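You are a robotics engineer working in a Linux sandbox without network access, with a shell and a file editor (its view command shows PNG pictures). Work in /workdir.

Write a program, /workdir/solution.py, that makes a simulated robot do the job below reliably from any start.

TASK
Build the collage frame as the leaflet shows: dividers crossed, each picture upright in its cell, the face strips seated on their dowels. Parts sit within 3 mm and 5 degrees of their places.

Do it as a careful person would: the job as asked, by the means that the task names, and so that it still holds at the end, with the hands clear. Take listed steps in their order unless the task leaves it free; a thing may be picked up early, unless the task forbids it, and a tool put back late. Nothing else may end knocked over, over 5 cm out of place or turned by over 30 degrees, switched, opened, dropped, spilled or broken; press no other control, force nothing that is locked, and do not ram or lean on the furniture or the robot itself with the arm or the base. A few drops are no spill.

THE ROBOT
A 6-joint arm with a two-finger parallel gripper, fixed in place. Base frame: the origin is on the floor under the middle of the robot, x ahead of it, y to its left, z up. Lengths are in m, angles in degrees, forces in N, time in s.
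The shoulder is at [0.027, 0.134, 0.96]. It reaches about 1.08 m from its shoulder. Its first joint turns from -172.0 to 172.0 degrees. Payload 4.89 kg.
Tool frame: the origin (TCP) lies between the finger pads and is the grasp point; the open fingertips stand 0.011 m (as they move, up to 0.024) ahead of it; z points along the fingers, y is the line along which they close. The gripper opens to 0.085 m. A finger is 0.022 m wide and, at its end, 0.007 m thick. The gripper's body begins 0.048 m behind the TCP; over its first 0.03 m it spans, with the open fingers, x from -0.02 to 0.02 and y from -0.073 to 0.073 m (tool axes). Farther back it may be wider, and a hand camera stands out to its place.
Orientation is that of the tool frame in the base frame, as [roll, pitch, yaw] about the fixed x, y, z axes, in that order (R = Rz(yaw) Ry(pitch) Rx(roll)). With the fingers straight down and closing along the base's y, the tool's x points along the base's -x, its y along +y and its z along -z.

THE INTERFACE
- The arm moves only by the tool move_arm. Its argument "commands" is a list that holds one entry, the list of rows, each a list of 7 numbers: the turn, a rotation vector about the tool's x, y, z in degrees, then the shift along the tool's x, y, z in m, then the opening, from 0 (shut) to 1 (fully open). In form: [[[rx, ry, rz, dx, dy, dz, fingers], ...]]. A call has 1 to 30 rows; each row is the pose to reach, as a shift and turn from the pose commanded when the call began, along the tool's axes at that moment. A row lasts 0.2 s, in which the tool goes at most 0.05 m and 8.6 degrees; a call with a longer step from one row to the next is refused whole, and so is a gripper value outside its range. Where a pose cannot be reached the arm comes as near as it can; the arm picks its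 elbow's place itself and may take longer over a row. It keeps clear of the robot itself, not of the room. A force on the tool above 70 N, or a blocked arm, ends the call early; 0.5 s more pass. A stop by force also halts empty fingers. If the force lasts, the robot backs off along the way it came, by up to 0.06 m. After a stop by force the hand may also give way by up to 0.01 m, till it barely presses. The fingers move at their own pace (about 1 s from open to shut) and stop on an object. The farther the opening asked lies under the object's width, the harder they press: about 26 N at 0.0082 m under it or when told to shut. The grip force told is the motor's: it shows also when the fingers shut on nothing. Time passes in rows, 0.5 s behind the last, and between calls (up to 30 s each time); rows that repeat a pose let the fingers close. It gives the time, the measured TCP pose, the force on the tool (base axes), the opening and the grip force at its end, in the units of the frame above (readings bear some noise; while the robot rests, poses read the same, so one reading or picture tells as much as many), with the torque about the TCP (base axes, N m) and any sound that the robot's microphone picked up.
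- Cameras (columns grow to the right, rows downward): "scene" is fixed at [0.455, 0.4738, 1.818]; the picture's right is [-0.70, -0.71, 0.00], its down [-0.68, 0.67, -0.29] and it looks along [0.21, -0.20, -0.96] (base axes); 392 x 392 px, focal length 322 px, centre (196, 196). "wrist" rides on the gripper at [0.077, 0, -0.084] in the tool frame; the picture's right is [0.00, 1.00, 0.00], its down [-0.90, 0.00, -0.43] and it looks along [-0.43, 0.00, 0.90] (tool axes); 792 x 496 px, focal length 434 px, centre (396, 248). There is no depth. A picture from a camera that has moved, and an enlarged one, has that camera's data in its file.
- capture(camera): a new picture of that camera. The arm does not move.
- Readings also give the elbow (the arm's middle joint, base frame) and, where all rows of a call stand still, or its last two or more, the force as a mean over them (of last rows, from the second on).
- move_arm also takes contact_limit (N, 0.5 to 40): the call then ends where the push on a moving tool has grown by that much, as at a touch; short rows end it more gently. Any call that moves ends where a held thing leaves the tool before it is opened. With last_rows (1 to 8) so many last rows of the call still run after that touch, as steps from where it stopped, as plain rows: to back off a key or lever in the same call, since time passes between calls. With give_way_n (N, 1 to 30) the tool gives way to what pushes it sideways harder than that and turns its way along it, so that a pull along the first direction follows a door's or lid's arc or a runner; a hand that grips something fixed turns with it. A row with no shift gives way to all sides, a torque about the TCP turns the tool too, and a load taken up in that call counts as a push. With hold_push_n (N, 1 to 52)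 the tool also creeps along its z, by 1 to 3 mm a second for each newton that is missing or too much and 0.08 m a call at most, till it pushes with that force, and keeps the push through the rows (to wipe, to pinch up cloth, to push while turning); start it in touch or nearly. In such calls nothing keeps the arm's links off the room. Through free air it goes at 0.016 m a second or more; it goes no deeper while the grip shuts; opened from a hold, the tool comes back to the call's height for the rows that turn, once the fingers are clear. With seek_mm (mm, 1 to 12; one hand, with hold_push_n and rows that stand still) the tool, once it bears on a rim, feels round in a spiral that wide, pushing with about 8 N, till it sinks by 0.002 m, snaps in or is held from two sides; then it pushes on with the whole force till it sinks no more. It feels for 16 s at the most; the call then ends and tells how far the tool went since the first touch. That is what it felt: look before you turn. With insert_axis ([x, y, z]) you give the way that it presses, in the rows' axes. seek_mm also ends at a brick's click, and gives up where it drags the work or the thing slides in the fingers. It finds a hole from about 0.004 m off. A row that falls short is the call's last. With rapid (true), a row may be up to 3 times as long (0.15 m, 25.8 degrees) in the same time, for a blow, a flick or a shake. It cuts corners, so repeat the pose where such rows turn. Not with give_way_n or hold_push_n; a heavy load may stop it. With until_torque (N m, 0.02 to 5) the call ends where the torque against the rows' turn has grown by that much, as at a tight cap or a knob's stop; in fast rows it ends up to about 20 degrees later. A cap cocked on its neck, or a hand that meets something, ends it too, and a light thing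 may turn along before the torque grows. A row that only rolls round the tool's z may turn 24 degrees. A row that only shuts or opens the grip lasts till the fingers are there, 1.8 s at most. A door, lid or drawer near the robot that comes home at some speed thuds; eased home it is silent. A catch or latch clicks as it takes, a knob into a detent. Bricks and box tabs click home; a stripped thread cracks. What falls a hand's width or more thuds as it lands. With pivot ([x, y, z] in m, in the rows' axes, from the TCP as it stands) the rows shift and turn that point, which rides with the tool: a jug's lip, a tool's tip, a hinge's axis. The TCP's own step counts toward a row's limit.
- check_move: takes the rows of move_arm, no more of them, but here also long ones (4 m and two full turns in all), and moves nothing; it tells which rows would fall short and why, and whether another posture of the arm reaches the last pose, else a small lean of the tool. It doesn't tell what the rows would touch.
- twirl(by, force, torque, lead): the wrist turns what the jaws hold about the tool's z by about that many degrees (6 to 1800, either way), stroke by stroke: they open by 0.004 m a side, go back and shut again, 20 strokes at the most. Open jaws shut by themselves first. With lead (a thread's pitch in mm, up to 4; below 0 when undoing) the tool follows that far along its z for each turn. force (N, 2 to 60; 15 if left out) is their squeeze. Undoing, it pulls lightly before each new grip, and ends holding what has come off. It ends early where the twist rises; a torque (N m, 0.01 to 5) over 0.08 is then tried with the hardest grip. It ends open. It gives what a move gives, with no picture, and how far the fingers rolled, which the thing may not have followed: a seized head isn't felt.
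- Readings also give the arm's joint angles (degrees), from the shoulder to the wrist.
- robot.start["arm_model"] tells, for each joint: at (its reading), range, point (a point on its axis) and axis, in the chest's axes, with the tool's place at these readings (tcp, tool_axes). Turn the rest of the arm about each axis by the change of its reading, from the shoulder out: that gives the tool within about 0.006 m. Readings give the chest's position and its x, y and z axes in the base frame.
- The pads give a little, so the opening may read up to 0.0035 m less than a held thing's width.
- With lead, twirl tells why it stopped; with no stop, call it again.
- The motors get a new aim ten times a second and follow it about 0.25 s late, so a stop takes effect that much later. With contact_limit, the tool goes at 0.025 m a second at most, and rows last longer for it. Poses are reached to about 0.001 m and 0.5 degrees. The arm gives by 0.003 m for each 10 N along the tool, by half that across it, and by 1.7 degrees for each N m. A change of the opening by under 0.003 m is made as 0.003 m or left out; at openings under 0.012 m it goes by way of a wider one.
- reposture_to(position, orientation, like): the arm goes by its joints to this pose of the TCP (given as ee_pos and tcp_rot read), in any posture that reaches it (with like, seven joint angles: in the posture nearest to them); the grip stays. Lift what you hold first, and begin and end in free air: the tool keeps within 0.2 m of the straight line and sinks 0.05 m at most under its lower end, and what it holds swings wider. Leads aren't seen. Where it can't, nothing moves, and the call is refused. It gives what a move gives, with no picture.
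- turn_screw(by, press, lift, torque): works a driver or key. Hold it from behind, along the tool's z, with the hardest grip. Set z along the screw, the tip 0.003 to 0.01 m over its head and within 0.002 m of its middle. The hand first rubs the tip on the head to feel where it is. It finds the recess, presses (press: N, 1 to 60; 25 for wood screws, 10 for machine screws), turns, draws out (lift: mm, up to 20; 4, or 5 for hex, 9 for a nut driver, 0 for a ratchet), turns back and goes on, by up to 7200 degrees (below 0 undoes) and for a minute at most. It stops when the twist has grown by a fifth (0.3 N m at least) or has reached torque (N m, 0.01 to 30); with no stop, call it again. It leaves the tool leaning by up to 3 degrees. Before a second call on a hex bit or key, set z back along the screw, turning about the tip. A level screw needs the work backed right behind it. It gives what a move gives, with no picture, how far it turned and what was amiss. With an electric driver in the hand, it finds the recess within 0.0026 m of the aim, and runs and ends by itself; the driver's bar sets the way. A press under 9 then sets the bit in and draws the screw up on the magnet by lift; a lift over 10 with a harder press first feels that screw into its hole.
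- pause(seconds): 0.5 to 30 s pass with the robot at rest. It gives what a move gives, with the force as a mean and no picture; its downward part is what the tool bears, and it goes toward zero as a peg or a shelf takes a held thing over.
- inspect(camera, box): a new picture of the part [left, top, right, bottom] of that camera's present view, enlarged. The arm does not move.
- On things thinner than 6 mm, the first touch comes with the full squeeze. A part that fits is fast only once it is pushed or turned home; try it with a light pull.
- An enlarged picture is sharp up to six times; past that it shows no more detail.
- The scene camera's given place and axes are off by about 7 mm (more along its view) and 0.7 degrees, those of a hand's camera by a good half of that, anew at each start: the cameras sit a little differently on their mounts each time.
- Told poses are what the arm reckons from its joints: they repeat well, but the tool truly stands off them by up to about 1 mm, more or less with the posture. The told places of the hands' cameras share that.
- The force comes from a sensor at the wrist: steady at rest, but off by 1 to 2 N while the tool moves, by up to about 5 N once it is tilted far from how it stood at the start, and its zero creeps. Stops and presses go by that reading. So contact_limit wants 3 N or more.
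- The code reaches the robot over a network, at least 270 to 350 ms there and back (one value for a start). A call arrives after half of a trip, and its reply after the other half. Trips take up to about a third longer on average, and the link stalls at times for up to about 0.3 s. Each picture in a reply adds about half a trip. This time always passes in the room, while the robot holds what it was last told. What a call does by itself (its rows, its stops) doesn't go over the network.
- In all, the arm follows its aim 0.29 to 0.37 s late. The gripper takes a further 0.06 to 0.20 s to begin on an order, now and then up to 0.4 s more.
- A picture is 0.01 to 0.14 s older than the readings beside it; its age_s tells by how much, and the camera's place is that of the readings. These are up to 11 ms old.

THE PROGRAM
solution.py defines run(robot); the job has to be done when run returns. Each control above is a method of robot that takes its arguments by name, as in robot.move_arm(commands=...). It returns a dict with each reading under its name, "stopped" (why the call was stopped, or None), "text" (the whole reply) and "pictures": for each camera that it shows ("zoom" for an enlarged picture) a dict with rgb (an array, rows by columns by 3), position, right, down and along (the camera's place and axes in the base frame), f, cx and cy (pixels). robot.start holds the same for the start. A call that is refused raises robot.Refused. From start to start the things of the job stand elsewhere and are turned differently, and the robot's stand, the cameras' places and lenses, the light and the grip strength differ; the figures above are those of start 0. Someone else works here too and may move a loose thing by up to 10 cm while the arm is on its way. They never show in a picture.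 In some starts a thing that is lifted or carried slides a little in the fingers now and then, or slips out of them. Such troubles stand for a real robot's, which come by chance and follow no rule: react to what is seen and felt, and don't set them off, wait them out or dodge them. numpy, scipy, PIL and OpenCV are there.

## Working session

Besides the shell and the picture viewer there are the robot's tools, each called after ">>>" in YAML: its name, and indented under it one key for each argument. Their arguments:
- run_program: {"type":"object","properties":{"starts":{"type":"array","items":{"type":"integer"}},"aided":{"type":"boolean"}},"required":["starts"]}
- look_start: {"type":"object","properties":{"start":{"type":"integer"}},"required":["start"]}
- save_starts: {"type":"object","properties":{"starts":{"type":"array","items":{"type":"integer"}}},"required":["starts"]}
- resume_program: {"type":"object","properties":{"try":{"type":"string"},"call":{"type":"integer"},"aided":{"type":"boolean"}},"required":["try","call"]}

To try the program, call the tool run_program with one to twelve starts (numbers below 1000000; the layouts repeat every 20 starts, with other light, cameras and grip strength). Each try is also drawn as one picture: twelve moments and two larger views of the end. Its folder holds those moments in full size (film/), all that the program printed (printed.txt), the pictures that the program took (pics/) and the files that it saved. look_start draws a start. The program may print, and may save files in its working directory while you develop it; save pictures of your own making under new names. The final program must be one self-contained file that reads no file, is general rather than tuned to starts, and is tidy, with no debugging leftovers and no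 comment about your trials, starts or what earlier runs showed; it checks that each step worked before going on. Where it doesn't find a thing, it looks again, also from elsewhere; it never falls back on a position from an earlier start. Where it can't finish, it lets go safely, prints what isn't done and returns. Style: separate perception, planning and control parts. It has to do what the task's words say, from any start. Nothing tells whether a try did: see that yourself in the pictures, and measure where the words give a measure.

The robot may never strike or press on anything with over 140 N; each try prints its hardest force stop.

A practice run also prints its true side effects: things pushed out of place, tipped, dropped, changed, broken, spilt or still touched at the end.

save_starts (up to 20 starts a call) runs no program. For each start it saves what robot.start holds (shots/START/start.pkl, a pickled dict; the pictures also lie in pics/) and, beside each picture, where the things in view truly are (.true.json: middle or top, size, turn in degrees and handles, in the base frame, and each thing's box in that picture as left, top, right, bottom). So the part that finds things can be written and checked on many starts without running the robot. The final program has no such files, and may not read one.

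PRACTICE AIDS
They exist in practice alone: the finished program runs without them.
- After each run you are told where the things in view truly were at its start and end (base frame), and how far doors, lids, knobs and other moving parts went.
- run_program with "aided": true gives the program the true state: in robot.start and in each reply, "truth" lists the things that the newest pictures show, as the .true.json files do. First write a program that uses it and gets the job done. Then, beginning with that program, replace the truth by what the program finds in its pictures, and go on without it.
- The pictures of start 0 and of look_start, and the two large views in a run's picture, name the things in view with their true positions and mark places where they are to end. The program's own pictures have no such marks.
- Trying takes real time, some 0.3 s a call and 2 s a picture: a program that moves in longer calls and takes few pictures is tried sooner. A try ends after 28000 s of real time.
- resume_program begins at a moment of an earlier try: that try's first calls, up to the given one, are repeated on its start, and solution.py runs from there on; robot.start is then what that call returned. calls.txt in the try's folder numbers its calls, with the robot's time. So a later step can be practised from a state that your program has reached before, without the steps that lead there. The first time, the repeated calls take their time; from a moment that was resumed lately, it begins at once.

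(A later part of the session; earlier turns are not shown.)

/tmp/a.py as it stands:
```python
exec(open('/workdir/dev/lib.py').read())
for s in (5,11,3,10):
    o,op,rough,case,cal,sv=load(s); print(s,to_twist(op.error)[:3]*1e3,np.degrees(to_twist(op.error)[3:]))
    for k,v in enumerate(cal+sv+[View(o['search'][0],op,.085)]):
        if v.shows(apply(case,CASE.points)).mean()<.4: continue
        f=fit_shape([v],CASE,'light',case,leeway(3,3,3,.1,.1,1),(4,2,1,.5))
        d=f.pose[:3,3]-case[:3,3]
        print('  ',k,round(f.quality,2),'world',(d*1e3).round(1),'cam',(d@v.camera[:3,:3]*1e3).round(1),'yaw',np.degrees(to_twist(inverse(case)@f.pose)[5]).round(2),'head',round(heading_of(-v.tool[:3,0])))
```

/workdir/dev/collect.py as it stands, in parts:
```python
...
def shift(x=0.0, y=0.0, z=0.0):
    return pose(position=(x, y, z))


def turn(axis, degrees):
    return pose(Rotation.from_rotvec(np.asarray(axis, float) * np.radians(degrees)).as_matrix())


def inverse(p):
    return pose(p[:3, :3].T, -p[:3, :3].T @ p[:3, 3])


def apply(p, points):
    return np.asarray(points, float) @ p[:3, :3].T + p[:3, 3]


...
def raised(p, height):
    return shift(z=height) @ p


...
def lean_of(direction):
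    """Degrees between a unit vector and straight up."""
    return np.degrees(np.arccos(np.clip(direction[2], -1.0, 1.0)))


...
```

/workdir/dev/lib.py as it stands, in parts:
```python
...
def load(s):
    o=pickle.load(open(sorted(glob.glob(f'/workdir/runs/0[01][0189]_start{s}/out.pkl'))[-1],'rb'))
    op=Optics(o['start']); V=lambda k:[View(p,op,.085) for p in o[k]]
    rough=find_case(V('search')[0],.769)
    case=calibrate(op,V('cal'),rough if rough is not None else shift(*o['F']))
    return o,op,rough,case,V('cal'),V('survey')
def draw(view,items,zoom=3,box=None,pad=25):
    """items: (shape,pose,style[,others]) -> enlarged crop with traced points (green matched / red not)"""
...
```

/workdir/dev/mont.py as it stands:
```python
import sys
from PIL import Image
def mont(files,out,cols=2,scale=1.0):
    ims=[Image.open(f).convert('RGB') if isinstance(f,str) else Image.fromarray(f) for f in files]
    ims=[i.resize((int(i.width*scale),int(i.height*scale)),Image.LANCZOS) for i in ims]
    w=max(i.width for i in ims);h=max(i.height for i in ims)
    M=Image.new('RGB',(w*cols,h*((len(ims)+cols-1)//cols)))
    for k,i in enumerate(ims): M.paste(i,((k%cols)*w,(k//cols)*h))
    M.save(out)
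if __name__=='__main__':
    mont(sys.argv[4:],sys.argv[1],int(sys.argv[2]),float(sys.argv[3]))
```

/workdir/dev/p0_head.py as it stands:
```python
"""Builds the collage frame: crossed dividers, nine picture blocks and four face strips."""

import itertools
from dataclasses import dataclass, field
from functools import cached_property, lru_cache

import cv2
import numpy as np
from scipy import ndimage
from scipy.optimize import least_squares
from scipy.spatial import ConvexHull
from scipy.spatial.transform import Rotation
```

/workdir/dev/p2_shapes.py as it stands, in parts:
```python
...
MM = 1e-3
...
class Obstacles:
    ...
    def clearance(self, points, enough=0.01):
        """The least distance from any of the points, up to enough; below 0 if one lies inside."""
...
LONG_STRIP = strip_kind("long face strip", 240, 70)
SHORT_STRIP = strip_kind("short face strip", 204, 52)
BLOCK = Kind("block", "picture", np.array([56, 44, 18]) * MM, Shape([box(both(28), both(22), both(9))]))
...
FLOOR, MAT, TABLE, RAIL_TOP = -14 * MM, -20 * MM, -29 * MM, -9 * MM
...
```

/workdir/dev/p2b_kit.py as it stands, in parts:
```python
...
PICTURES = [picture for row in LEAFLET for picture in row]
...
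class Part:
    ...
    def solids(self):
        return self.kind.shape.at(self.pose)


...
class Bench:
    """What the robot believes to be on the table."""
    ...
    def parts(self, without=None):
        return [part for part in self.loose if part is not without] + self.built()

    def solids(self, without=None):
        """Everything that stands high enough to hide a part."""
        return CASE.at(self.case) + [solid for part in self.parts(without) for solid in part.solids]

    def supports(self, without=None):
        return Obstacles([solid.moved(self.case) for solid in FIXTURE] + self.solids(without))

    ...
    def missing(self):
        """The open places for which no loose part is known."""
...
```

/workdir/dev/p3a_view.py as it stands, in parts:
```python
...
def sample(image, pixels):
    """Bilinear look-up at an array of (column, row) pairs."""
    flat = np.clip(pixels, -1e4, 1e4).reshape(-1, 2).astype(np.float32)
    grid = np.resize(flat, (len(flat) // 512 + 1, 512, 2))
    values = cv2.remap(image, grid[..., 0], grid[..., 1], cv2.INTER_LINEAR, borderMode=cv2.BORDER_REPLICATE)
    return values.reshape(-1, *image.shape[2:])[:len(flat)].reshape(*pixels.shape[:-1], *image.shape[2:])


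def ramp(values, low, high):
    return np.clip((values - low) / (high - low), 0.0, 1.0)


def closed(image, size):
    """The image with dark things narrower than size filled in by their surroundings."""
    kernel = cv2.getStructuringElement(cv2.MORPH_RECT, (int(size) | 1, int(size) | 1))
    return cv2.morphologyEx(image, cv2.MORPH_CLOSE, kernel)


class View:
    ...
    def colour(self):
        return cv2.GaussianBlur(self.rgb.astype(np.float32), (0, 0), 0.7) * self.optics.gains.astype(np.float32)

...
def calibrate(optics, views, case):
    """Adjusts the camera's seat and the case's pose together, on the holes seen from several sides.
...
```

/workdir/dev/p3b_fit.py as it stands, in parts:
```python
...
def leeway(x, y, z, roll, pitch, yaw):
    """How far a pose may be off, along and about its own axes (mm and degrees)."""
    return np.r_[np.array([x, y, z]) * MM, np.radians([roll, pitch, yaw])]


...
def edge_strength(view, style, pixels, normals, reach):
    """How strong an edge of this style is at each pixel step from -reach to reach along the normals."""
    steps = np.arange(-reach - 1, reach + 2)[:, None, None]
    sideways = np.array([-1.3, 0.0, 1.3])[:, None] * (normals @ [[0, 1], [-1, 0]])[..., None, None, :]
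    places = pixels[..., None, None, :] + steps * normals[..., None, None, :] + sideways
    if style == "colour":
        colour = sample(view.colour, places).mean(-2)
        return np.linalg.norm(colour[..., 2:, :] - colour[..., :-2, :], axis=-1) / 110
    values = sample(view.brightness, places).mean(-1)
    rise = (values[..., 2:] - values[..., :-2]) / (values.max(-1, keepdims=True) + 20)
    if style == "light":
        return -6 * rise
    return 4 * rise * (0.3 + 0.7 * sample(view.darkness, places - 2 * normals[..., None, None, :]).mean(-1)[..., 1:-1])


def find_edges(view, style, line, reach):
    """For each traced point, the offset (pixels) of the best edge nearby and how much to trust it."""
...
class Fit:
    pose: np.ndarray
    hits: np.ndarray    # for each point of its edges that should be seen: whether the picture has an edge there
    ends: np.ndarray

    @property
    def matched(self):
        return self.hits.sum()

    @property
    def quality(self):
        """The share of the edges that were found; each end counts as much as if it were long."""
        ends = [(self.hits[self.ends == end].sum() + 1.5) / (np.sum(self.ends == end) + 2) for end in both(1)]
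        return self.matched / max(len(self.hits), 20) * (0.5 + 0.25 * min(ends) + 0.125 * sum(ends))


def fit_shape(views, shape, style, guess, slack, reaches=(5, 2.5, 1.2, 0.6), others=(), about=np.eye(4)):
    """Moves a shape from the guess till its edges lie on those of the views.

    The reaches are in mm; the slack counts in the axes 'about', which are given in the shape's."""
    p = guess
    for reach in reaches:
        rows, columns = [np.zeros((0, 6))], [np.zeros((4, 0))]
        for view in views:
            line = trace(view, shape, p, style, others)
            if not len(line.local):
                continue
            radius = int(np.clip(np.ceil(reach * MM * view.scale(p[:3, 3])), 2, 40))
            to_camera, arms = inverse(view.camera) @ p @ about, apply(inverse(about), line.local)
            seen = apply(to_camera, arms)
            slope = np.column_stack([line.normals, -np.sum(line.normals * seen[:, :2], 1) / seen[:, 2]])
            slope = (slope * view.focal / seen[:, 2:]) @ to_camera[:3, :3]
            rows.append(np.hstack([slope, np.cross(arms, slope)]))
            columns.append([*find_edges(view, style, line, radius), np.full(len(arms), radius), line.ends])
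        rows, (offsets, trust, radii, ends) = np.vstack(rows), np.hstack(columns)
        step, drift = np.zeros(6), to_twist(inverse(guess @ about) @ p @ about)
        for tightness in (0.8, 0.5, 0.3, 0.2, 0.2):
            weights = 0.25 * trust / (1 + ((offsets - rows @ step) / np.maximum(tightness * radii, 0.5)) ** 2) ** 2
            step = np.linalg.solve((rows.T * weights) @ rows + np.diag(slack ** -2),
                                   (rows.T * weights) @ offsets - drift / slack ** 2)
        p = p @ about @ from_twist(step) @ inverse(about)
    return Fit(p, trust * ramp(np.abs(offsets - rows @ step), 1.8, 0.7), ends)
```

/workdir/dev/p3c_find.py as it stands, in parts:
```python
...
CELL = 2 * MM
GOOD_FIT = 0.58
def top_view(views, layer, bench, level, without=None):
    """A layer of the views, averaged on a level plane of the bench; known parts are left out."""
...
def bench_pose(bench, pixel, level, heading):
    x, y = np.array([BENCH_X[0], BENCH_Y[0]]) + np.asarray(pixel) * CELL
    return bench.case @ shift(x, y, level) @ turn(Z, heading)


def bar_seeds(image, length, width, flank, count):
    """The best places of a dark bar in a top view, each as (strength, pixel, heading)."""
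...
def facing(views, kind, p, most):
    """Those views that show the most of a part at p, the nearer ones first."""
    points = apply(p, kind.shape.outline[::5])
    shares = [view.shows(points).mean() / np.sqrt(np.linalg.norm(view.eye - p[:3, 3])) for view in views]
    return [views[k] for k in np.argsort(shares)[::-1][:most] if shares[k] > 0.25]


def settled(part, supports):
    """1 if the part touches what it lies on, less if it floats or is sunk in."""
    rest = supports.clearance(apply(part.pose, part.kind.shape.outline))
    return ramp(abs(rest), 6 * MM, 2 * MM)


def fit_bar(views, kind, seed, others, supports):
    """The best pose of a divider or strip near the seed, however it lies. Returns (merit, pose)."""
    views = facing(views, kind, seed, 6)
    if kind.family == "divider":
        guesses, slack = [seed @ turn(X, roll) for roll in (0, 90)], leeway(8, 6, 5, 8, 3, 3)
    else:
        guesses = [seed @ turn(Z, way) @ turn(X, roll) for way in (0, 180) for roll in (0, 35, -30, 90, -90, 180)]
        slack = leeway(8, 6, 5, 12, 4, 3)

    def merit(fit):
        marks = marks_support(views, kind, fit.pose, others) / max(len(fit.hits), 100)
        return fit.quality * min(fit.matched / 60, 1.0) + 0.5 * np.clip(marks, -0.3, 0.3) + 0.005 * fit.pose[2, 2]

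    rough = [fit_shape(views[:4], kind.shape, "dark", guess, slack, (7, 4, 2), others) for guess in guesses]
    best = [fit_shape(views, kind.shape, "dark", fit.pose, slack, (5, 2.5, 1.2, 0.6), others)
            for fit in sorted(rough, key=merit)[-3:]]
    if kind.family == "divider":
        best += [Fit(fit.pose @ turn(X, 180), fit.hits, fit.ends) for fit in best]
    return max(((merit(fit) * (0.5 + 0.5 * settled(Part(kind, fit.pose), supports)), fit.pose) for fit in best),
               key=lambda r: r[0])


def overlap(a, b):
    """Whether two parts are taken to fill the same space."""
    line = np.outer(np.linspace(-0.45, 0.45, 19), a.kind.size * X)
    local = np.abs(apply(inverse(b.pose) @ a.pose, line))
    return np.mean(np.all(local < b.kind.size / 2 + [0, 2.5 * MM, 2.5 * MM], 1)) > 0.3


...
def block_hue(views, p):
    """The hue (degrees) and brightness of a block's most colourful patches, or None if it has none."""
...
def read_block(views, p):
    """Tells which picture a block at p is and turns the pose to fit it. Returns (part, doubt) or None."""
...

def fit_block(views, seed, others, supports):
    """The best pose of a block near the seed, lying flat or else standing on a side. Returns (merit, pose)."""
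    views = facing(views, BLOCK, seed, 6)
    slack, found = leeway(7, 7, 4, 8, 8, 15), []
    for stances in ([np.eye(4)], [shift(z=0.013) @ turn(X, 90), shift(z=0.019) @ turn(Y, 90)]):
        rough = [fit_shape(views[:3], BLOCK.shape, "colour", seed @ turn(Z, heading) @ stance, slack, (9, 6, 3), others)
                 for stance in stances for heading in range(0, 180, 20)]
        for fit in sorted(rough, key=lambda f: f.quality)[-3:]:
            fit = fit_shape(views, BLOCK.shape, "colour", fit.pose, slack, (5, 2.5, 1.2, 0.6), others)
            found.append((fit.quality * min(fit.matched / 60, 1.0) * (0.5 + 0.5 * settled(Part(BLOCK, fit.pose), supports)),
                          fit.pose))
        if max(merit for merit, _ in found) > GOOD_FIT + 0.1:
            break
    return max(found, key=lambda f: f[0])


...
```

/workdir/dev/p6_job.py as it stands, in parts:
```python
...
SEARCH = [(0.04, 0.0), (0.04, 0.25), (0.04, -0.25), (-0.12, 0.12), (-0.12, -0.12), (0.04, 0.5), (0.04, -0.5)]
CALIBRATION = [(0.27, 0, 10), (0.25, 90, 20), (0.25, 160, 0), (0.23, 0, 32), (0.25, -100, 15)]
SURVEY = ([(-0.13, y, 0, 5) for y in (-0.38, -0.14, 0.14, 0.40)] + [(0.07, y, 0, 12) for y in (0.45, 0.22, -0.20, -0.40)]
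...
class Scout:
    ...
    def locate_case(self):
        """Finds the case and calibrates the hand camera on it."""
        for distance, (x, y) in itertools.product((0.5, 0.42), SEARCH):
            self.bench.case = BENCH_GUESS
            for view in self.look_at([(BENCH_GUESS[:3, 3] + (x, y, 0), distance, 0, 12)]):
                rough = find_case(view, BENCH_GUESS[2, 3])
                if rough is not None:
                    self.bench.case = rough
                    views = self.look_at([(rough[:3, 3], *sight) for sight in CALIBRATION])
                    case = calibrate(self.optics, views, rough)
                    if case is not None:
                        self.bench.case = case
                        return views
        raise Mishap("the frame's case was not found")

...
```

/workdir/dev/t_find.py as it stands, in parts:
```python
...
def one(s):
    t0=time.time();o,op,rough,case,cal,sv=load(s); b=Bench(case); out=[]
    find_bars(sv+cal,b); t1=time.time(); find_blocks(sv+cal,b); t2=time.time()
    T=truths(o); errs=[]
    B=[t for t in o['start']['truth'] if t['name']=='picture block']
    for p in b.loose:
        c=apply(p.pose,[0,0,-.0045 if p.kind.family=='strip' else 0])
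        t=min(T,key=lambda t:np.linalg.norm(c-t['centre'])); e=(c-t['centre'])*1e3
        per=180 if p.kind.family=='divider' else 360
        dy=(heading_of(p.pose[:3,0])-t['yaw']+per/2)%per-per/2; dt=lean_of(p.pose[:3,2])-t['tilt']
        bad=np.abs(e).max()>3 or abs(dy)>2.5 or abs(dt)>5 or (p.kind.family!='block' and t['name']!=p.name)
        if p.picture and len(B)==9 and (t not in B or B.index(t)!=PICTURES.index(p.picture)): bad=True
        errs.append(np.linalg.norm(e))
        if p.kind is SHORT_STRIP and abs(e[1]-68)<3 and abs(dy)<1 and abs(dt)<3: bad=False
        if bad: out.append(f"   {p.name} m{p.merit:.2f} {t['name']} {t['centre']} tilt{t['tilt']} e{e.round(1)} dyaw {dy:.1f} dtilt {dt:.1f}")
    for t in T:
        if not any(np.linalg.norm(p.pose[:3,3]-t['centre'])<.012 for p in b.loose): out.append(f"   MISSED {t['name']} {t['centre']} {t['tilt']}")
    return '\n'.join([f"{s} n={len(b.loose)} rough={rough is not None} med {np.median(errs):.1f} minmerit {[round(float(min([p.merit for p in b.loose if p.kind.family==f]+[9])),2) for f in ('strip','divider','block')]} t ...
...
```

```bash
cd /workdir; python3 - <<'E'
def sub(f,a,b,n=1):
    s=open(f).read(); assert a in s,(f,a); open(f,'w').write(s.replace(a,b,n))
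sub('dev/lib.py',"case=calibrate(op,V('cal'),rough","case=calibrate(op,V('cal')+([V('survey')[k] for k in (1,2,10,11)] if len(o['survey'])==15 and len(o['cal'])==5 else []),rough")
sub('dev/p6_job.py',"CALIBRATION = [(0.27, 0, 10), (0.25, 90, 20), (0.25, 160, 0), (0.23, 0, 32), (0.25, -100, 15)]",
"""CALIBRATION = [(0.0, 0.13, 0.29, 0, 10), (0.08, 0.0, 0.27, 90, 20), (0.0, 0.0, 0.25, 160, 0), (0.0, 0.0, 0.23, 0, 32),
               (0.0, -0.13, 0.29, 0, 10), (-0.11, 0.0, 0.28, -100, 15)]""")
sub('dev/p6_job.py',"[(rough[:3, 3], *sight) for sight in CALIBRATION]","[(apply(rough, (x, y, 0)), *sight) for x, y, *sight in CALIBRATION]")
# dark-on-dark points count less
sub('dev/p3b_fit.py',"""    hits: np.ndarray    # for each point of its edges that should be seen: whether the picture has an edge there
    ends: np.ndarray
""","""    hits: np.ndarray    # for each point of its edges in sight: whether the picture has an edge there
    ends: np.ndarray
    shaded: np.ndarray  # whether the point lies against something dark, where no edge need show
""")
sub('dev/p3b_fit.py',"""        return self.matched / max(len(self.hits), 20) * (0.5""","""        expected = len(self.hits) - 0.6 * np.sum((1 - self.hits) * self.shaded)
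        return self.matched / max(expected, 20) * (0.5""")
sub('dev/p3b_fit.py',"np.zeros((4, 0))","np.zeros((5, 0))")
sub('dev/p3b_fit.py',"""            columns.append([*find_edges(view, style, line, radius), np.full(len(arms), radius), line.ends])
        rows, (offsets, trust, radii, ends) =""","""            shaded = sample(view.darkness, line.pixels + 3 * line.normals) * (style == "dark")
            columns.append([*find_edges(view, style, line, radius), np.full(len(arms), radius), line.ends, shaded])
        rows, (offsets, trust, radii, ends, shaded) =""")
sub('dev/p3b_fit.py',"ramp(np.abs(offsets - rows @ step), 1.8, 0.7), ends)","ramp(np.abs(offsets - rows @ step), 2.2, 1.0), ends, shaded)")
sub('dev/p3c_find.py',"Fit(fit.pose @ turn(X, 180), fit.hits, fit.ends)","replace(fit, pose=fit.pose @ turn(X, 180))")
sub('dev/p0_head.py',"import dataclass, field","import dataclass, field, replace")
E
sed -i 's/for s in (5,11,3,10)/for s in (5,10)/' /tmp/a.py; python3 /tmp/a.py | cut -c1-60; time OMP_NUM_THREADS=1 python3 dev/t_find.py 0 3 5 11 15 16 18 19
```

```text
5 [-2.9757 -1.2447  0.3938] [ 0.1024 -0.0829 -0.0347]
   0 1.0 world [ 0.  -0.1 -0. ] cam [-0.1  0.   0. ] yaw -0.
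   1 1.0 world [ 0.1 -0.1 -0. ] cam [-0.1 -0.1 -0. ] yaw -0.
   2 1.0 world [-0.   0.1 -0.1] cam [-0.1  0.   0.1] yaw -0.
   3 0.99 world [0.  0.1 0. ] cam [ 0.1  0.  -0. ] yaw 0.01 
   4 1.0 world [0.1 0.1 0.2] cam [ 0.1  0.  -0.2] yaw 0.0 he
   6 1.0 world [-0.4 -0.3  0.1] cam [-0.3 -0.3 -0.2] yaw 0.0
   7 0.99 world [0.  0.2 0.2] cam [ 0.2  0.1 -0.2] yaw -0.02
   10 0.87 world [0.5 0.  0.3] cam [0.  0.6 0. ] yaw 0.0 hea
   11 0.91 world [ 0.1 -0.4 -0.2] cam [-0.4 -0.   0.2] yaw 0
   15 0.99 world [-0.1 -0.   0.3] cam [-0.1  0.1 -0.3] yaw 0
   16 0.98 world [-0.2  0.1 -0.5] cam [ 0.2 -0.1  0.5] yaw -
   20 1.0 world [ 0.1 -0.   0.6] cam [-0.   0.3 -0.5] yaw 0.
10 [ 1.031  -1.6905 -9.0262] [-0.1053 -0.1306 -0.1134]
   0 1.0 world [-0.1 -0.  -0.1] cam [-0.  -0.1  0. ] yaw -0.
   1 1.0 world [ 0.1 -0.2  0.4] cam [-0.1  0.  -0.4] yaw -0.
   2 1.0 world [-0.1 -0.   0. ] cam [ 0.1  0.1 -0. ] yaw 0.0
   3 0.99 world [-0.  -0.1  0. ] cam [-0.1  0.  -0. ] yaw -0
   4 1.0 world [0.2 0.1 0.1] cam [ 0.2 -0.1 -0.1] yaw -0.01 
   6 0.99 world [ 0.  -0.4  0.4] cam [-0.4  0.2 -0.4] yaw 0.
   7 0.99 world [-0.2  0.5  0.2] cam [ 0.5 -0.2 -0.3] yaw 0.
   10 0.9 world [-0.2  0.4  0.1] cam [ 0.4 -0.1 -0.2] yaw -0
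   11 0.91 world [-0.1 -0.4 -0. ] cam [-0.4 -0.1  0. ] yaw -
   15 1.0 world [-0.1 -0.1  0. ] cam [-0.2  0.1  0. ] yaw 0.
   16 1.0 world [0.  0.2 0.2] cam [ 0.   0.3 -0.1] yaw -0.03
   20 0.99 world [-0.   0.1  0.4] cam [ 0.1  0.2 -0.4] yaw 0
0 n=13 rough=True med 1.4 minmerit [0.89, 0.81, 0.75] t 28 9
   short face strip m0.89 long face strip [0.715, 0.61, 0.764] tilt0 e[ -0.4 -66.4   0.3] dyaw -0.0 dtilt 1.2
   MISSED picture block [0.859, -0.155, 0.755] 13
   MISSED long face strip [0.715, 0.406, 0.764] 0
   MISSED short face strip [0.715, 0.474, 0.764] 0
   MISSED long face strip [0.715, 0.61, 0.764] 0
3 n=13 rough=True med 1.3 minmerit [0.58, 0.93, 0.72] t 23 10
   short face strip m0.58 long face strip [0.669, 0.522, 0.755] tilt90 e[10.6 -3.1  1.6] dyaw 0.1 dtilt -4.4
   MISSED picture block [0.468, -0.07, 0.758] 0
   MISSED picture block [0.553, -0.105, 0.758] 0
   MISSED long face strip [0.615, 0.256, 0.764] 0
   MISSED short face strip [0.615, 0.324, 0.764] 0
5 n=13 rough=True med 1.4 minmerit [0.62, 0.95, 0.7] t 25 10
   short face strip m0.62 long face strip [0.744, 0.678, 0.755] tilt90 e[16.1 -3.2  0.9] dyaw -0.2 dtilt -7.6
   MISSED picture block [0.785, 0.012, 0.758] 0
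   MISSED long face strip [0.765, 0.406, 0.764] 0
   MISSED short face strip [0.765, 0.474, 0.764] 0
   MISSED long face strip [0.744, 0.678, 0.755] 90
11 n=14 rough=True med 1.1 minmerit [0.67, 0.93, 0.57] t 22 12
   short face strip m0.67 long face strip [0.715, 0.406, 0.764] tilt0 e[18.  -0.6 -1.1] dyaw 0.1 dtilt 2.9
   MISSED picture block [0.601, -0.08, 0.758] 0
   MISSED picture block [0.685, 0.019, 0.758] 0
   MISSED long face strip [0.715, 0.406, 0.764] 0
   MISSED short face strip [0.715, 0.474, 0.764] 0
15 n=13 rough=True med 1.6 minmerit [0.95, 0.93, 0.82] t 22 12
   MISSED picture block [0.904, -0.109, 0.756] 19
   MISSED picture block [0.573, 0.095, 0.758] 0
   MISSED long face strip [0.765, 0.456, 0.764] 0
   MISSED long face strip [0.82, 0.702, 0.756] 28
16 n=11 rough=True med 1.5 minmerit [0.96, 0.75, 0.72] t 25 11
   long divider m0.75 long divider [0.494, 0.256, 0.746] tilt102 e[ 1.2 -0.7 -0.6] dyaw -0.0 dtilt -8.2
   MISSED picture block [0.857, -0.058, 0.756] 12
   MISSED picture block [0.508, -0.034, 0.756] 14
   MISSED picture block [0.735, 0.052, 0.758] 0
   MISSED long face strip [0.715, 0.406, 0.764] 0
   MISSED short face strip [0.715, 0.474, 0.764] 0
   MISSED long face strip [0.64, 0.628, 0.764] 1
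18 n=14 rough=True med 1.5 minmerit [0.94, 0.82, 0.81] t 26 11
   MISSED picture block [0.531, -0.07, 0.758] 0
   MISSED long face strip [0.715, 0.406, 0.764] 0
   MISSED short face strip [0.715, 0.474, 0.764] 0
19 n=15 rough=True med 1.5 minmerit [0.89, 0.95, 0.67] t 22 12
   MISSED picture block [0.469, -0.248, 0.758] 0
   MISSED long face strip [0.665, 0.306, 0.764] 0
real	2m20.990s
user	4m35.913s
sys	0m1.295s
```

```bash
cd /workdir; cat > /tmp/a.py <<'E'
exec(open('/workdir/dev/lib.py').read())
ims=[]
for s in (16,0):
  o,op,rough,case,cal,sv=load(s); sv=sv+cal
  b=Bench(case); others=b.solids(); sup=b.supports()
  for level in (0,):
    image = top_view(sv, "darkness", b, level * MM); ims.append((image*255).astype(np.uint8).T[::-1,::-1])
    for kind in (LONG_STRIP,SHORT_STRIP)[:2 if s==16 else 0]:
        for st, pixel, heading in bar_seeds(image, kind.size[0]-.025, .016, .028, 6):
            seed = bench_pose(b, pixel, level * MM, heading)
            m,p=fit_bar(sv, kind, seed, others,sup)
            print(level,kind.name,round(st,2),((inverse(case)@seed)[:3,3]*1e3).round(),heading,'->',round(m,2),((inverse(case)@p)[:3,3]*1e3).round(),round(lean_of(p[:3,2])))
  ims.append((top_view(sv, "vivid", b, MAT + 12 * MM)*255).astype(np.uint8).T[::-1,::-1])
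mont(ims,'v/b.png',2,1.2)
E
python3 /tmp/a.py
```

```text
0 long face strip 0.72 [-74. 404.   0.] 12.0 -> 0.45 [-76. 404.   4.] 4
0 long face strip 0.71 [  1. 317.   0.] 0.0 -> 0.22 [  4. 318.  -2.] 78
0 long face strip 0.68 [  2. 179.   0.] 2.0 -> 0.39 [ 11. 185.  -4.] 120
0 long face strip 0.65 [ -1. 247.   0.] 2.0 -> 0.17 [  1. 247.  -1.] 61
0 long face strip 0.54 [-216.   27.    0.] 76.0 -> 0.1 [-215.   32.  -11.] 39
0 long face strip 0.41 [-205.  138.    0.] 92.0 -> 0.27 [-208.  129.  -15.] 97
0 short face strip 0.74 [  1. 319.   0.] 0.0 -> 0.96 [  0. 324.  -0.] 1
0 short face strip 0.7 [-47. 409.   0.] 10.0 -> 0.36 [-58. 408.   4.] 86
0 short face strip 0.65 [ 29. 181.   0.] 0.0 -> 0.41 [ 20. 183.   5.] 89
0 short face strip 0.62 [ -1. 247.   0.] 2.0 -> 0.33 [ -1. 252.  -0.] 170
0 short face strip 0.59 [-214.   29.    0.] 78.0 -> 0.12 [-218.   30.  -14.] 74
0 short face strip 0.51 [-135.  389.    0.] 10.0 -> 0.26 [-126.  391.   -3.] 111
```

View /workdir/v/b.png

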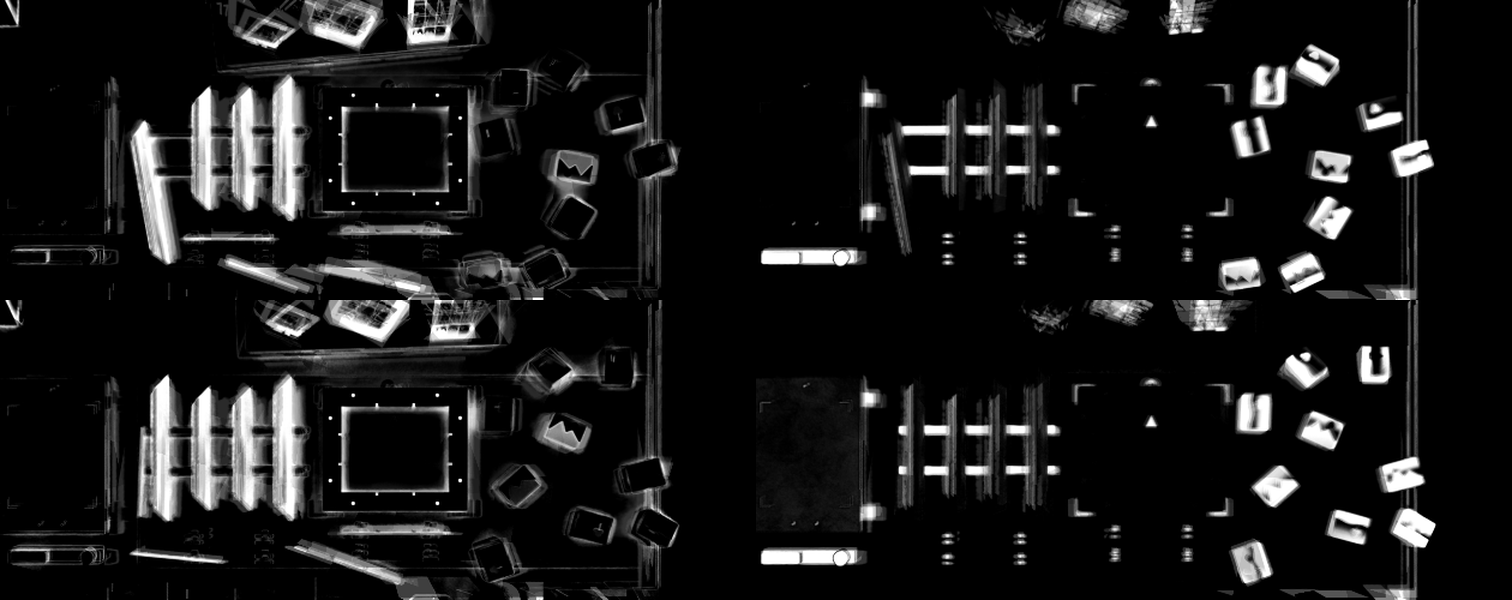

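```bash
cd /workdir; python3 - <<'E'
def sub(f,a,b,n=1):
    s=open(f).read(); assert a in s,(f,a); open(f,'w').write(s.replace(a,b,n))
sub('dev/p3c_find.py',"""        guesses, slack = [seed @ turn(X, roll) for roll in (0, 90)], leeway(8, 6, 5, 8, 3, 3)
""","""        guesses, slack, reaches = [seed @ turn(X, roll) for roll in (0, 90)], leeway(8, 6, 5, 8, 3, 3), (8, 4, 2)
""")
sub('dev/p3c_find.py',"        slack = leeway(8, 6, 5, 12, 4, 3)\n","        slack, reaches = leeway(10, 10, 4, 8, 3, 3), (16, 10, 5, 2.5)\n")
sub('dev/p3c_find.py',"guess, slack, (7, 4, 2), others)","guess, slack, reaches, others)")
E
cat > /tmp/a.py <<'E'
exec(open('/workdir/dev/lib.py').read())
ims=[]
for s,ids in ((16,(2,4,5)),(0,(5,)),(3,(2,5)),(11,(5,6)),(15,(5,8)),(18,(5,))):
  o,op,rough,case,cal,sv=load(s); sv=sv+cal
  b=Bench(case); others=b.solids(); sup=b.supports()
  B=[t for t in o['start']['truth'] if t['name']=='picture block']
  for k in ids:
    seed=shift(*B[k]['centre'])
    m,p=fit_block(sv,seed,others,sup); r=read_block(sv,p)
    print(s,PICTURES[k].name,round(m,2),((p[:3,3]-B[k]['centre'])*1e3).round(1),round(lean_of(p[:3,2])),B[k]['tilt'],block_hue(sv,p),r and (r[0].name,round(r[1],2)))
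    ims+=[draw(v,[(BLOCK.shape,p,'colour',others)],2,pad=8) for v in facing(sv,BLOCK,p,4)[:4]]; ims+=[ims[-1]]*(-len(ims)%4)
mont([cv2.resize(i,None,fx=min(1,230/max(i.shape)),fy=min(1,230/max(i.shape))) for i in ims if i is not None],'v/b.png',8,1)
E
python3 /tmp/a.py
```

```text
16 green 0.66 [ 1.  -1.3 -1. ] 11 12 (np.float32(125.792046), np.float32(0.4751505)) ('green picture', np.float32(-1.43))
16 red 0.86 [ 0.5 -1.  -0.4] 14 14 (np.float32(2.0185573), np.float32(0.5843627)) ('red picture', np.float32(-1.75))
16 teal 0.91 [ 0.9 -0.7 -0.7] 0 0 (np.float32(-175.09811), np.float32(0.5983614)) ('teal picture', np.float32(-1.74))
0 teal 0.75 [-0.6  0.6 -0.9] 13 13 (np.float32(-175.44554), np.float32(0.42008188)) ('teal picture', np.float32(-1.71))
3 green 0.84 [-0.5 -1.1 -0.4] 1 0 (np.float32(124.397514), np.float32(0.43583825)) ('green picture', np.float32(-1.55))
3 teal 0.88 [-0.7 -1.  -0.6] 0 0 (np.float32(-175.5043), np.float32(0.49820125)) ('teal picture', np.float32(-1.71))
11 teal 0.72 [ 1.  -0.3 -1.2] 1 0 (np.float32(-175.54514), np.float32(0.5493679)) ('teal picture', np.float32(-1.7))
11 purple 0.73 [ 0.9 -1.1 -1.2] 2 0 (np.float32(-96.04099), np.float32(0.36910635)) ('purple picture', np.float32(-1.46))
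15 teal 0.74 [ 0.3  1.6 -1. ] 18 19 (np.float32(-175.33849), np.float32(0.4947722)) ('teal picture', np.float32(-1.72))
15 pink 0.76 [ 0.3  1.5 -0.7] 0 0 (np.float32(-23.99308), np.float32(0.9509799)) ('pink picture', np.float32(-1.6))
18 teal 0.8 [0.1 1.2 0.1] 0 0 (np.float32(-176.29755), np.float32(0.4420969)) ('teal picture', np.float32(-1.64))
```

View /workdir/v/b.png

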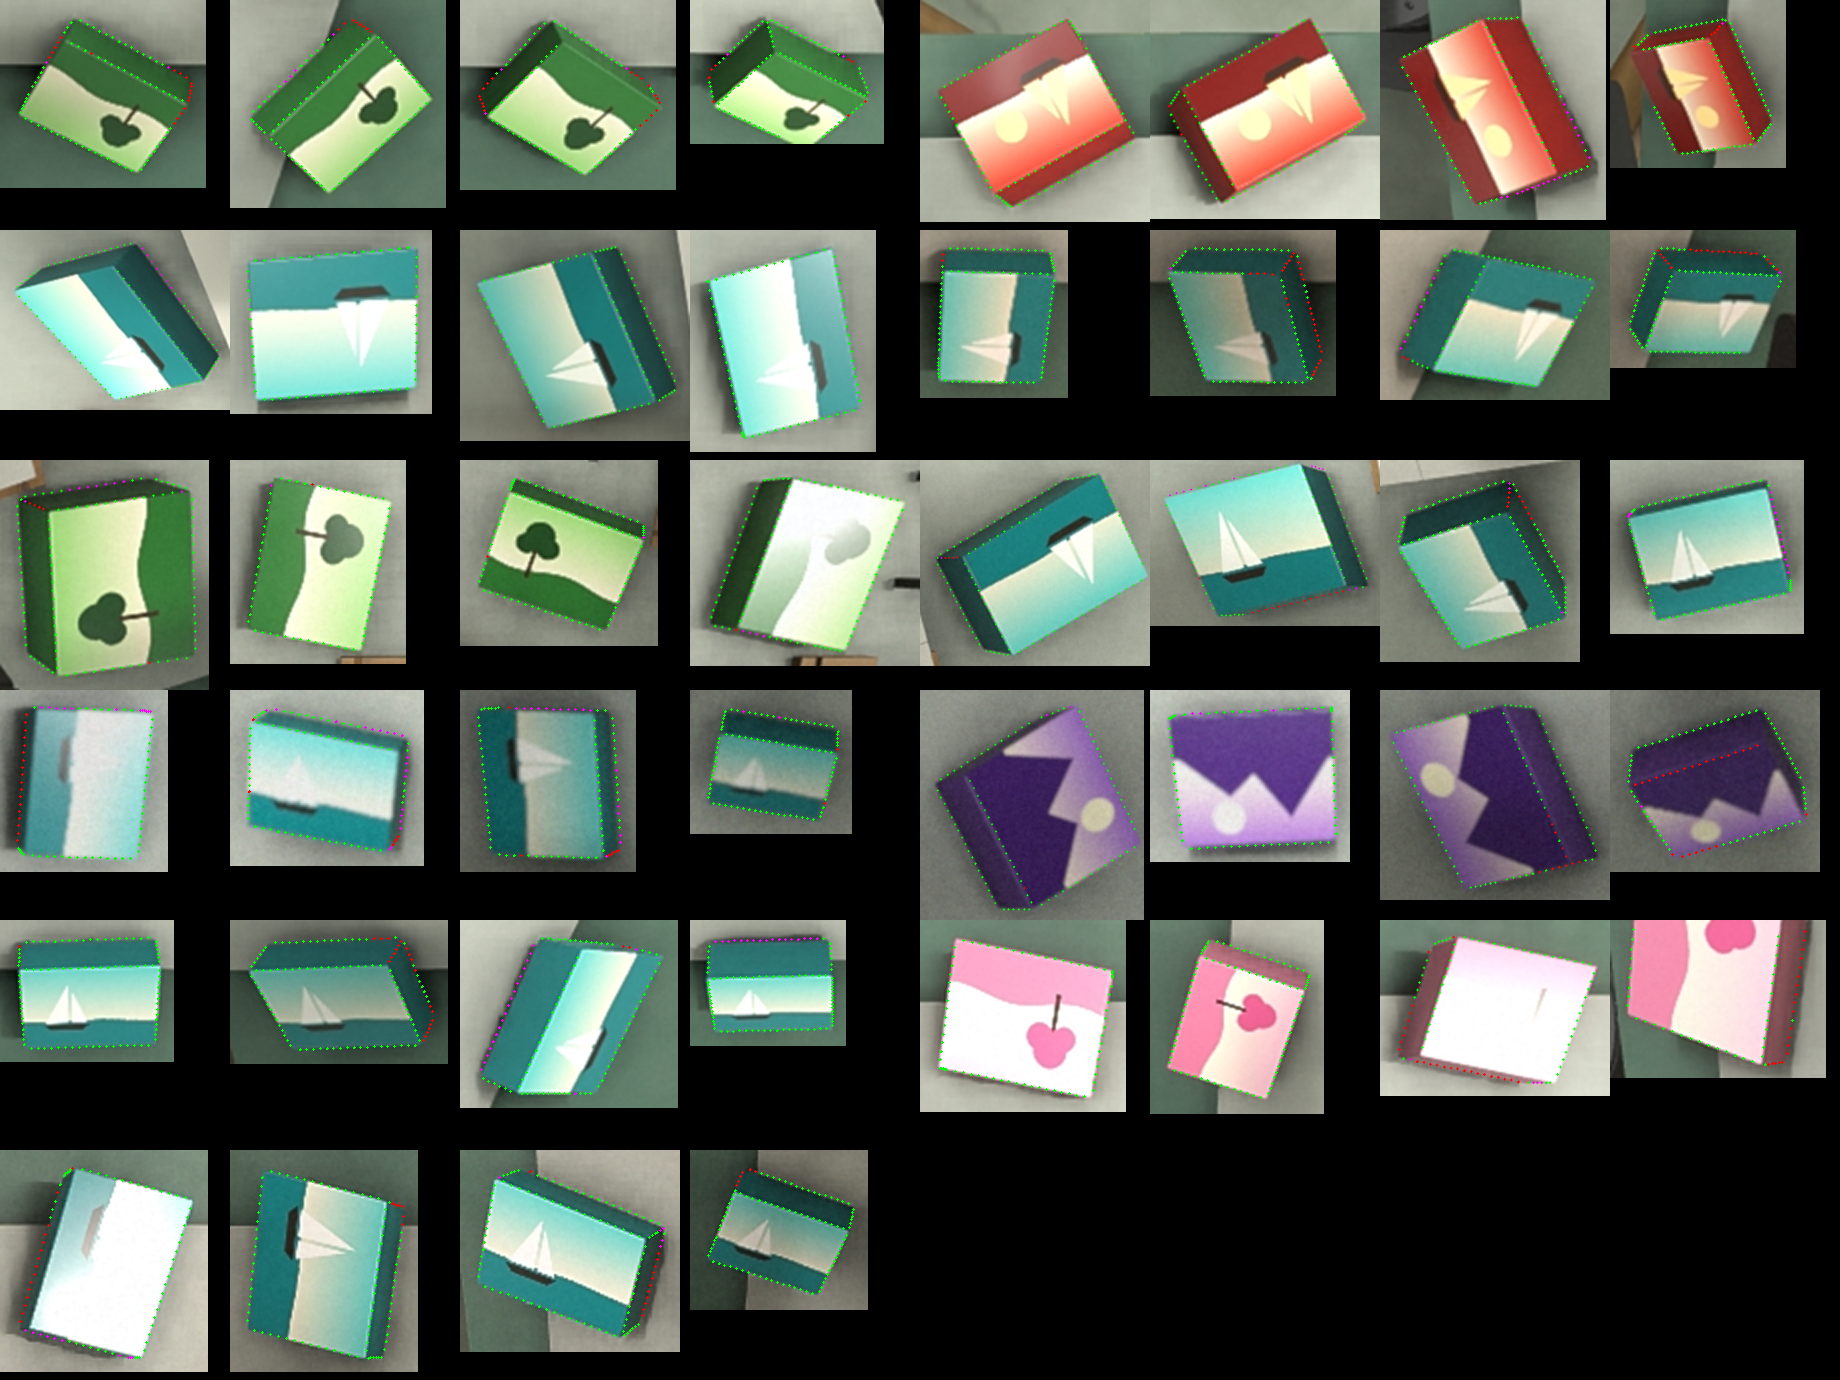

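```bash
cd /workdir; python3 - <<'E'
def sub(f,a,b,n=1):
    s=open(f).read(); assert a in s,(f,a); open(f,'w').write(s.replace(a,b,n))
sub('dev/p3b_fit.py',"""        return np.linalg.norm(colour[..., 2:, :] - colour[..., :-2, :], axis=-1) / 110
""","""        return 2 * np.linalg.norm(colour[..., 2:, :] - colour[..., :-2, :], axis=-1) / (colour[..., 1:-1, :].max(-1) + 70)
""")
s=open('dev/p3c_find.py').read()
a=s.index('def fit_block(')
s=s[:a]+'''def block_seeds(image, count):
    """The best places of a block in a top view of vivid colours, each as (pixel, heading)."""
    image = closed(image, 0.016 / CELL)
    grid = np.arange(-22, 23) * CELL
    headings, scores = np.arange(0, 180, 10), []
    for heading in headings:
        local = (grid + 1j * grid[:, None]) * np.exp(-1j * np.radians(heading))
        beyond = np.maximum(np.abs(local.real) - BLOCK.size[0] / 2, np.abs(local.imag) - BLOCK.size[1] / 2)
        inside, ring = beyond < 0, (beyond > 3 * MM) & (beyond < 9 * MM)
        scores.append(cv2.filter2D(image, -1, inside / inside.sum() - 0.6 * ring / ring.sum()))
    best, way = np.max(scores, 0), np.argmax(scores, 0)
    for _ in range(count):
        _, strength, _, pixel = cv2.minMaxLoc(best)
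        if strength > 0.12:
            yield pixel, headings[way[pixel[::-1]]]
            cv2.circle(best, pixel, int(0.035 / CELL), 0.0, -1)


def fit_block(views, seed, others, supports):
    """The best pose of a block near the seed, lying flat or else standing on a side. Returns (merit, pose)."""
    views = facing(views, BLOCK, seed, 6)
    slack, found = leeway(8, 8, 4, 9, 9, 12), []
    flat = [turn(Z, heading) for heading in (0, -15, 15, 90)]
    aside = [shift(x * MM, y * MM) @ turn(Z, heading) for x, y in ((9, 0), (-9, 0), (0, 9), (0, -9)) for heading in (0, 90)]
    upended = [turn(Z, heading) @ stance for heading in range(0, 180, 30)
               for stance in (shift(z=0.013) @ turn(X, 90), shift(z=0.019) @ turn(Y, 90))]
    for stances in (flat, aside + [turn(Z, 45), turn(Z, -45)], upended):
        rough = [fit_shape(views[:4], BLOCK.shape, "colour", seed @ stance, slack, (9, 6, 3, 2), others) for stance in stances]
        for fit in sorted(rough, key=lambda f: f.quality)[-2:]:
            fit = fit_shape(views, BLOCK.shape, "colour", fit.pose, slack, (5, 2.5, 1.2, 0.6), others)
            rest = settled(Part(BLOCK, fit.pose), supports)
            found.append((fit.quality * min(fit.matched / 60, 1.0) * (0.5 + 0.5 * rest), fit.pose))
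        if not 0.2 < max(merit for merit, _ in found) < GOOD_FIT + 0.15:
            break
    return max(found, key=lambda f: f[0])


def find_blocks(views, bench):
    """Adds those of the missing picture blocks that the views show to the bench's loose parts."""
    wanted = [place.picture for place in bench.missing() if place.picture]
    if not wanted:
        return
    others, supports, readings = bench.solids(), bench.supports(), []
    for pixel, heading in block_seeds(top_view(views, "vivid", bench, MAT + 14 * MM), len(wanted) + 8):
        seed = bench_pose(bench, pixel, MAT + 8 * MM, heading)
        rises = (0, 10, 21) if supports.clearance(apply(seed, BLOCK.shape.outline)) < -4 * MM else (0,)
        merit, p = max((fit_block(views, raised(seed, rise * MM), others, supports) for rise in rises), key=lambda f: f[0])
        reading = read_block(views, p) if merit > GOOD_FIT - 0.08 else None
        if reading:
            readings.append((reading[1] - 4 * merit, replace(reading[0], merit=merit)))
    for doubt, part in sorted(readings, key=lambda r: r[0]):
        if doubt < -1.5 and part.picture in wanted and not any(overlap(part, other) for other in bench.parts()):
            wanted.remove(part.picture)
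            bench.loose.append(part)


'''
open('dev/p3c_find.py','w').write(s)
sub('dev/t_find.py',"if p.kind is SHORT_STRIP and abs(e[1]-68)<3","if p.kind is SHORT_STRIP and abs(abs(e[1])-68)<3")
E
time OMP_NUM_THREADS=1 python3 dev/t_find.py 0 1 2 3 5 7 10 11 12 13 15 16 18 19
```

```text
0 n=16 rough=True med 1.3 minmerit [0.89, 0.87, 0.79] t 26 6
   MISSED long face strip [0.715, 0.406, 0.764] 0
1 n=16 rough=True med 1.0 minmerit [0.97, 0.94, 0.71] t 27 7
   MISSED long face strip [0.815, 0.406, 0.764] 0
2 n=16 rough=True med 1.7 minmerit [0.87, 0.95, 0.71] t 24 7
   MISSED long divider [0.506, 0.105, 0.747] 0
3 n=15 rough=True med 1.3 minmerit [1.01, 0.93, 0.79] t 25 8
   MISSED long face strip [0.615, 0.256, 0.764] 0
   MISSED long face strip [0.669, 0.522, 0.755] 90
5 n=15 rough=True med 1.4 minmerit [0.99, 0.95, 0.81] t 27 7
   MISSED long face strip [0.765, 0.406, 0.764] 0
   MISSED long face strip [0.744, 0.678, 0.755] 90
7 n=17 rough=True med 1.7 minmerit [0.97, 0.94, 0.81] t 22 7
10 n=15 rough=True med 0.7 minmerit [0.93, 0.93, 0.83] t 27 8
   MISSED picture block [0.57, -0.188, 0.758] 0
   MISSED long face strip [0.62, 0.602, 0.759] 38
11 n=16 rough=True med 1.0 minmerit [0.85, 0.93, 0.7] t 26 9
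   MISSED short face strip [0.715, 0.474, 0.764] 0
12 n=17 rough=True med 1.6 minmerit [0.91, 0.76, 0.78] t 23 9
13 n=16 rough=True med 1.5 minmerit [0.78, 0.86, 0.81] t 30 9
   short face strip m0.87 long face strip [0.787, 0.579, 0.764] tilt0 e[-49.4 -70.6   0.7] dyaw -8.9 dtilt 0.6
   MISSED long face strip [0.765, 0.356, 0.764] 0
15 n=15 rough=True med 1.6 minmerit [0.95, 0.93, 0.79] t 27 6
   MISSED long face strip [0.765, 0.456, 0.764] 0
   MISSED long face strip [0.82, 0.702, 0.756] 28
16 n=15 rough=True med 1.4 minmerit [0.96, 0.75, 0.75] t 26 6
   short divider m0.85 short divider [0.5, 0.435, 0.748] tilt102 e[ 0.4 -1.1 -0.3] dyaw -0.2 dtilt -22.3
   long divider m0.75 long divider [0.494, 0.256, 0.746] tilt102 e[ 1.2 -0.7 -0.6] dyaw -0.0 dtilt -8.1
   MISSED long face strip [0.715, 0.406, 0.764] 0
   MISSED long face strip [0.64, 0.628, 0.764] 1
18 n=16 rough=True med 1.4 minmerit [0.94, 0.82, 0.82] t 24 6
   MISSED long face strip [0.715, 0.406, 0.764] 0
19 n=16 rough=True med 1.4 minmerit [0.89, 0.95, 0.81] t 24 6
   MISSED long face strip [0.665, 0.306, 0.764] 0
real	3m55.032s
user	7m31.968s
sys	0m1.140s
```

```bash
cd /workdir; cat > /tmp/a.py <<'E'
exec(open('/workdir/dev/lib.py').read())
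ims=[]
for s in (16,3,10,15):
    o,op,rough,case,cal,sv=load(s); sv=sv+cal
    b=Bench(case); others=b.solids(); sup=b.supports(); kind=LONG_STRIP
    for t in [t for t in o['start']['truth'] if t['name']==kind.name][(s>3 and s!=16):]:
        c=np.array(t['centre']); print(s,'truth',(apply(inverse(case),c)*1e3).round(),t['yaw'],t['tilt'])
        m,p=fit_bar(sv,kind,shift(*c)@shift(z=.0045*(t['tilt']<40))@turn(Z,t['yaw']),others,sup); print('   from truth',round(m,2),((inverse(case)@p)[:3,3]*1e3).round(),round(lean_of(p[:3,2])))
        for level in (0,-16):
            image = top_view(sv, "darkness", b, level * MM)
            for st, pixel, heading in bar_seeds(image, kind.size[0]-.025, .016, .028, 6):
                seed = bench_pose(b, pixel, level * MM, heading)
                if np.linalg.norm(seed[:2,3]-c[:2])>.04: continue
                m,q=fit_bar(sv, kind, seed, others,sup)
                print('  ',level,round(st,2),((inverse(case)@seed)[:3,3]*1e3).round(),heading,'->',round(m,2),((inverse(case)@q)[:3,3]*1e3).round(),round(lean_of(q[:3,2])))
        if t['tilt']>20:
          for v in facing(sv,kind,p,3):
            im=draw(v,[(kind.shape,p,'dark',others)],2,pad=10)
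            ims.append(np.ascontiguousarray(np.rot90(im)) if im.shape[0]>im.shape[1] else im)
mont([cv2.resize(i,None,fx=min(1,620/max(i.shape)),fy=min(1,620/max(i.shape))) for i in ims if i is not None],'v/b.png',3,1)
E
python3 /tmp/a.py
```

```text
16 truth [ -1. 188.  -5.] 0.0 0
   from truth 0.97 [ -0. 188.  -1.] 1
   0 0.68 [  2. 179.   0.] 2.0 -> 0.39 [ 11. 185.  -4.] 120
   -16 0.65 [ -2. 185. -16.] 2.0 -> 0.3 [  1. 188.  -7.] 6
16 truth [-75. 410.  -5.] 10.0 1
   from truth 0.97 [-75. 410.  -1.] 1
   0 0.72 [-74. 404.   0.] 12.0 -> 0.45 [-75. 411.  -4.] 174
   -16 0.66 [-85. 402. -16.] 10.0 -> 0.17 [-75. 409. -12.] 8
3 truth [  1. 189.  -5.] 0.0 0
   from truth 0.94 [  0. 188.  -0.] 1
   0 0.68 [ -1. 179.   0.] 4.0 -> 0.38 [  0. 188.  -4.] 3
   -16 0.63 [ -2. 185. -16.] 2.0 -> 0.29 [  1. 188.  -7.] 5
3 truth [ 55. 455. -14.] 177.0 90
   from truth 0.41 [ 48. 457. -12.] 86
   0 0.67 [ 44. 452.   0.] 178.0 -> 0.41 [ 48. 458. -12.] 86
   -16 0.73 [ 54. 455. -16.] 178.0 -> 0.41 [ 48. 457. -12.] 86
10 truth [-44. 434. -11.] -168.0 38
   from truth 0.41 [-28. 442. -13.] 176
   0 0.66 [-50. 424.   0.] 10.0 -> 0.41 [-65. 434. -11.] 176
   -16 0.72 [-52. 434. -16.] 8.0 -> 0.43 [-68. 434. -11.] 176
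15 truth [ 55. 433. -13.] -21.0 28
   from truth 0.36 [ 42. 433. -10.] 137
   0 0.77 [ 66. 418.   0.] 162.0 -> 0.38 [ 55. 433. -10.] 17
   -16 0.75 [ 85. 424. -16.] 162.0 -> 0.38 [ 68. 425.  -8.] 168
```

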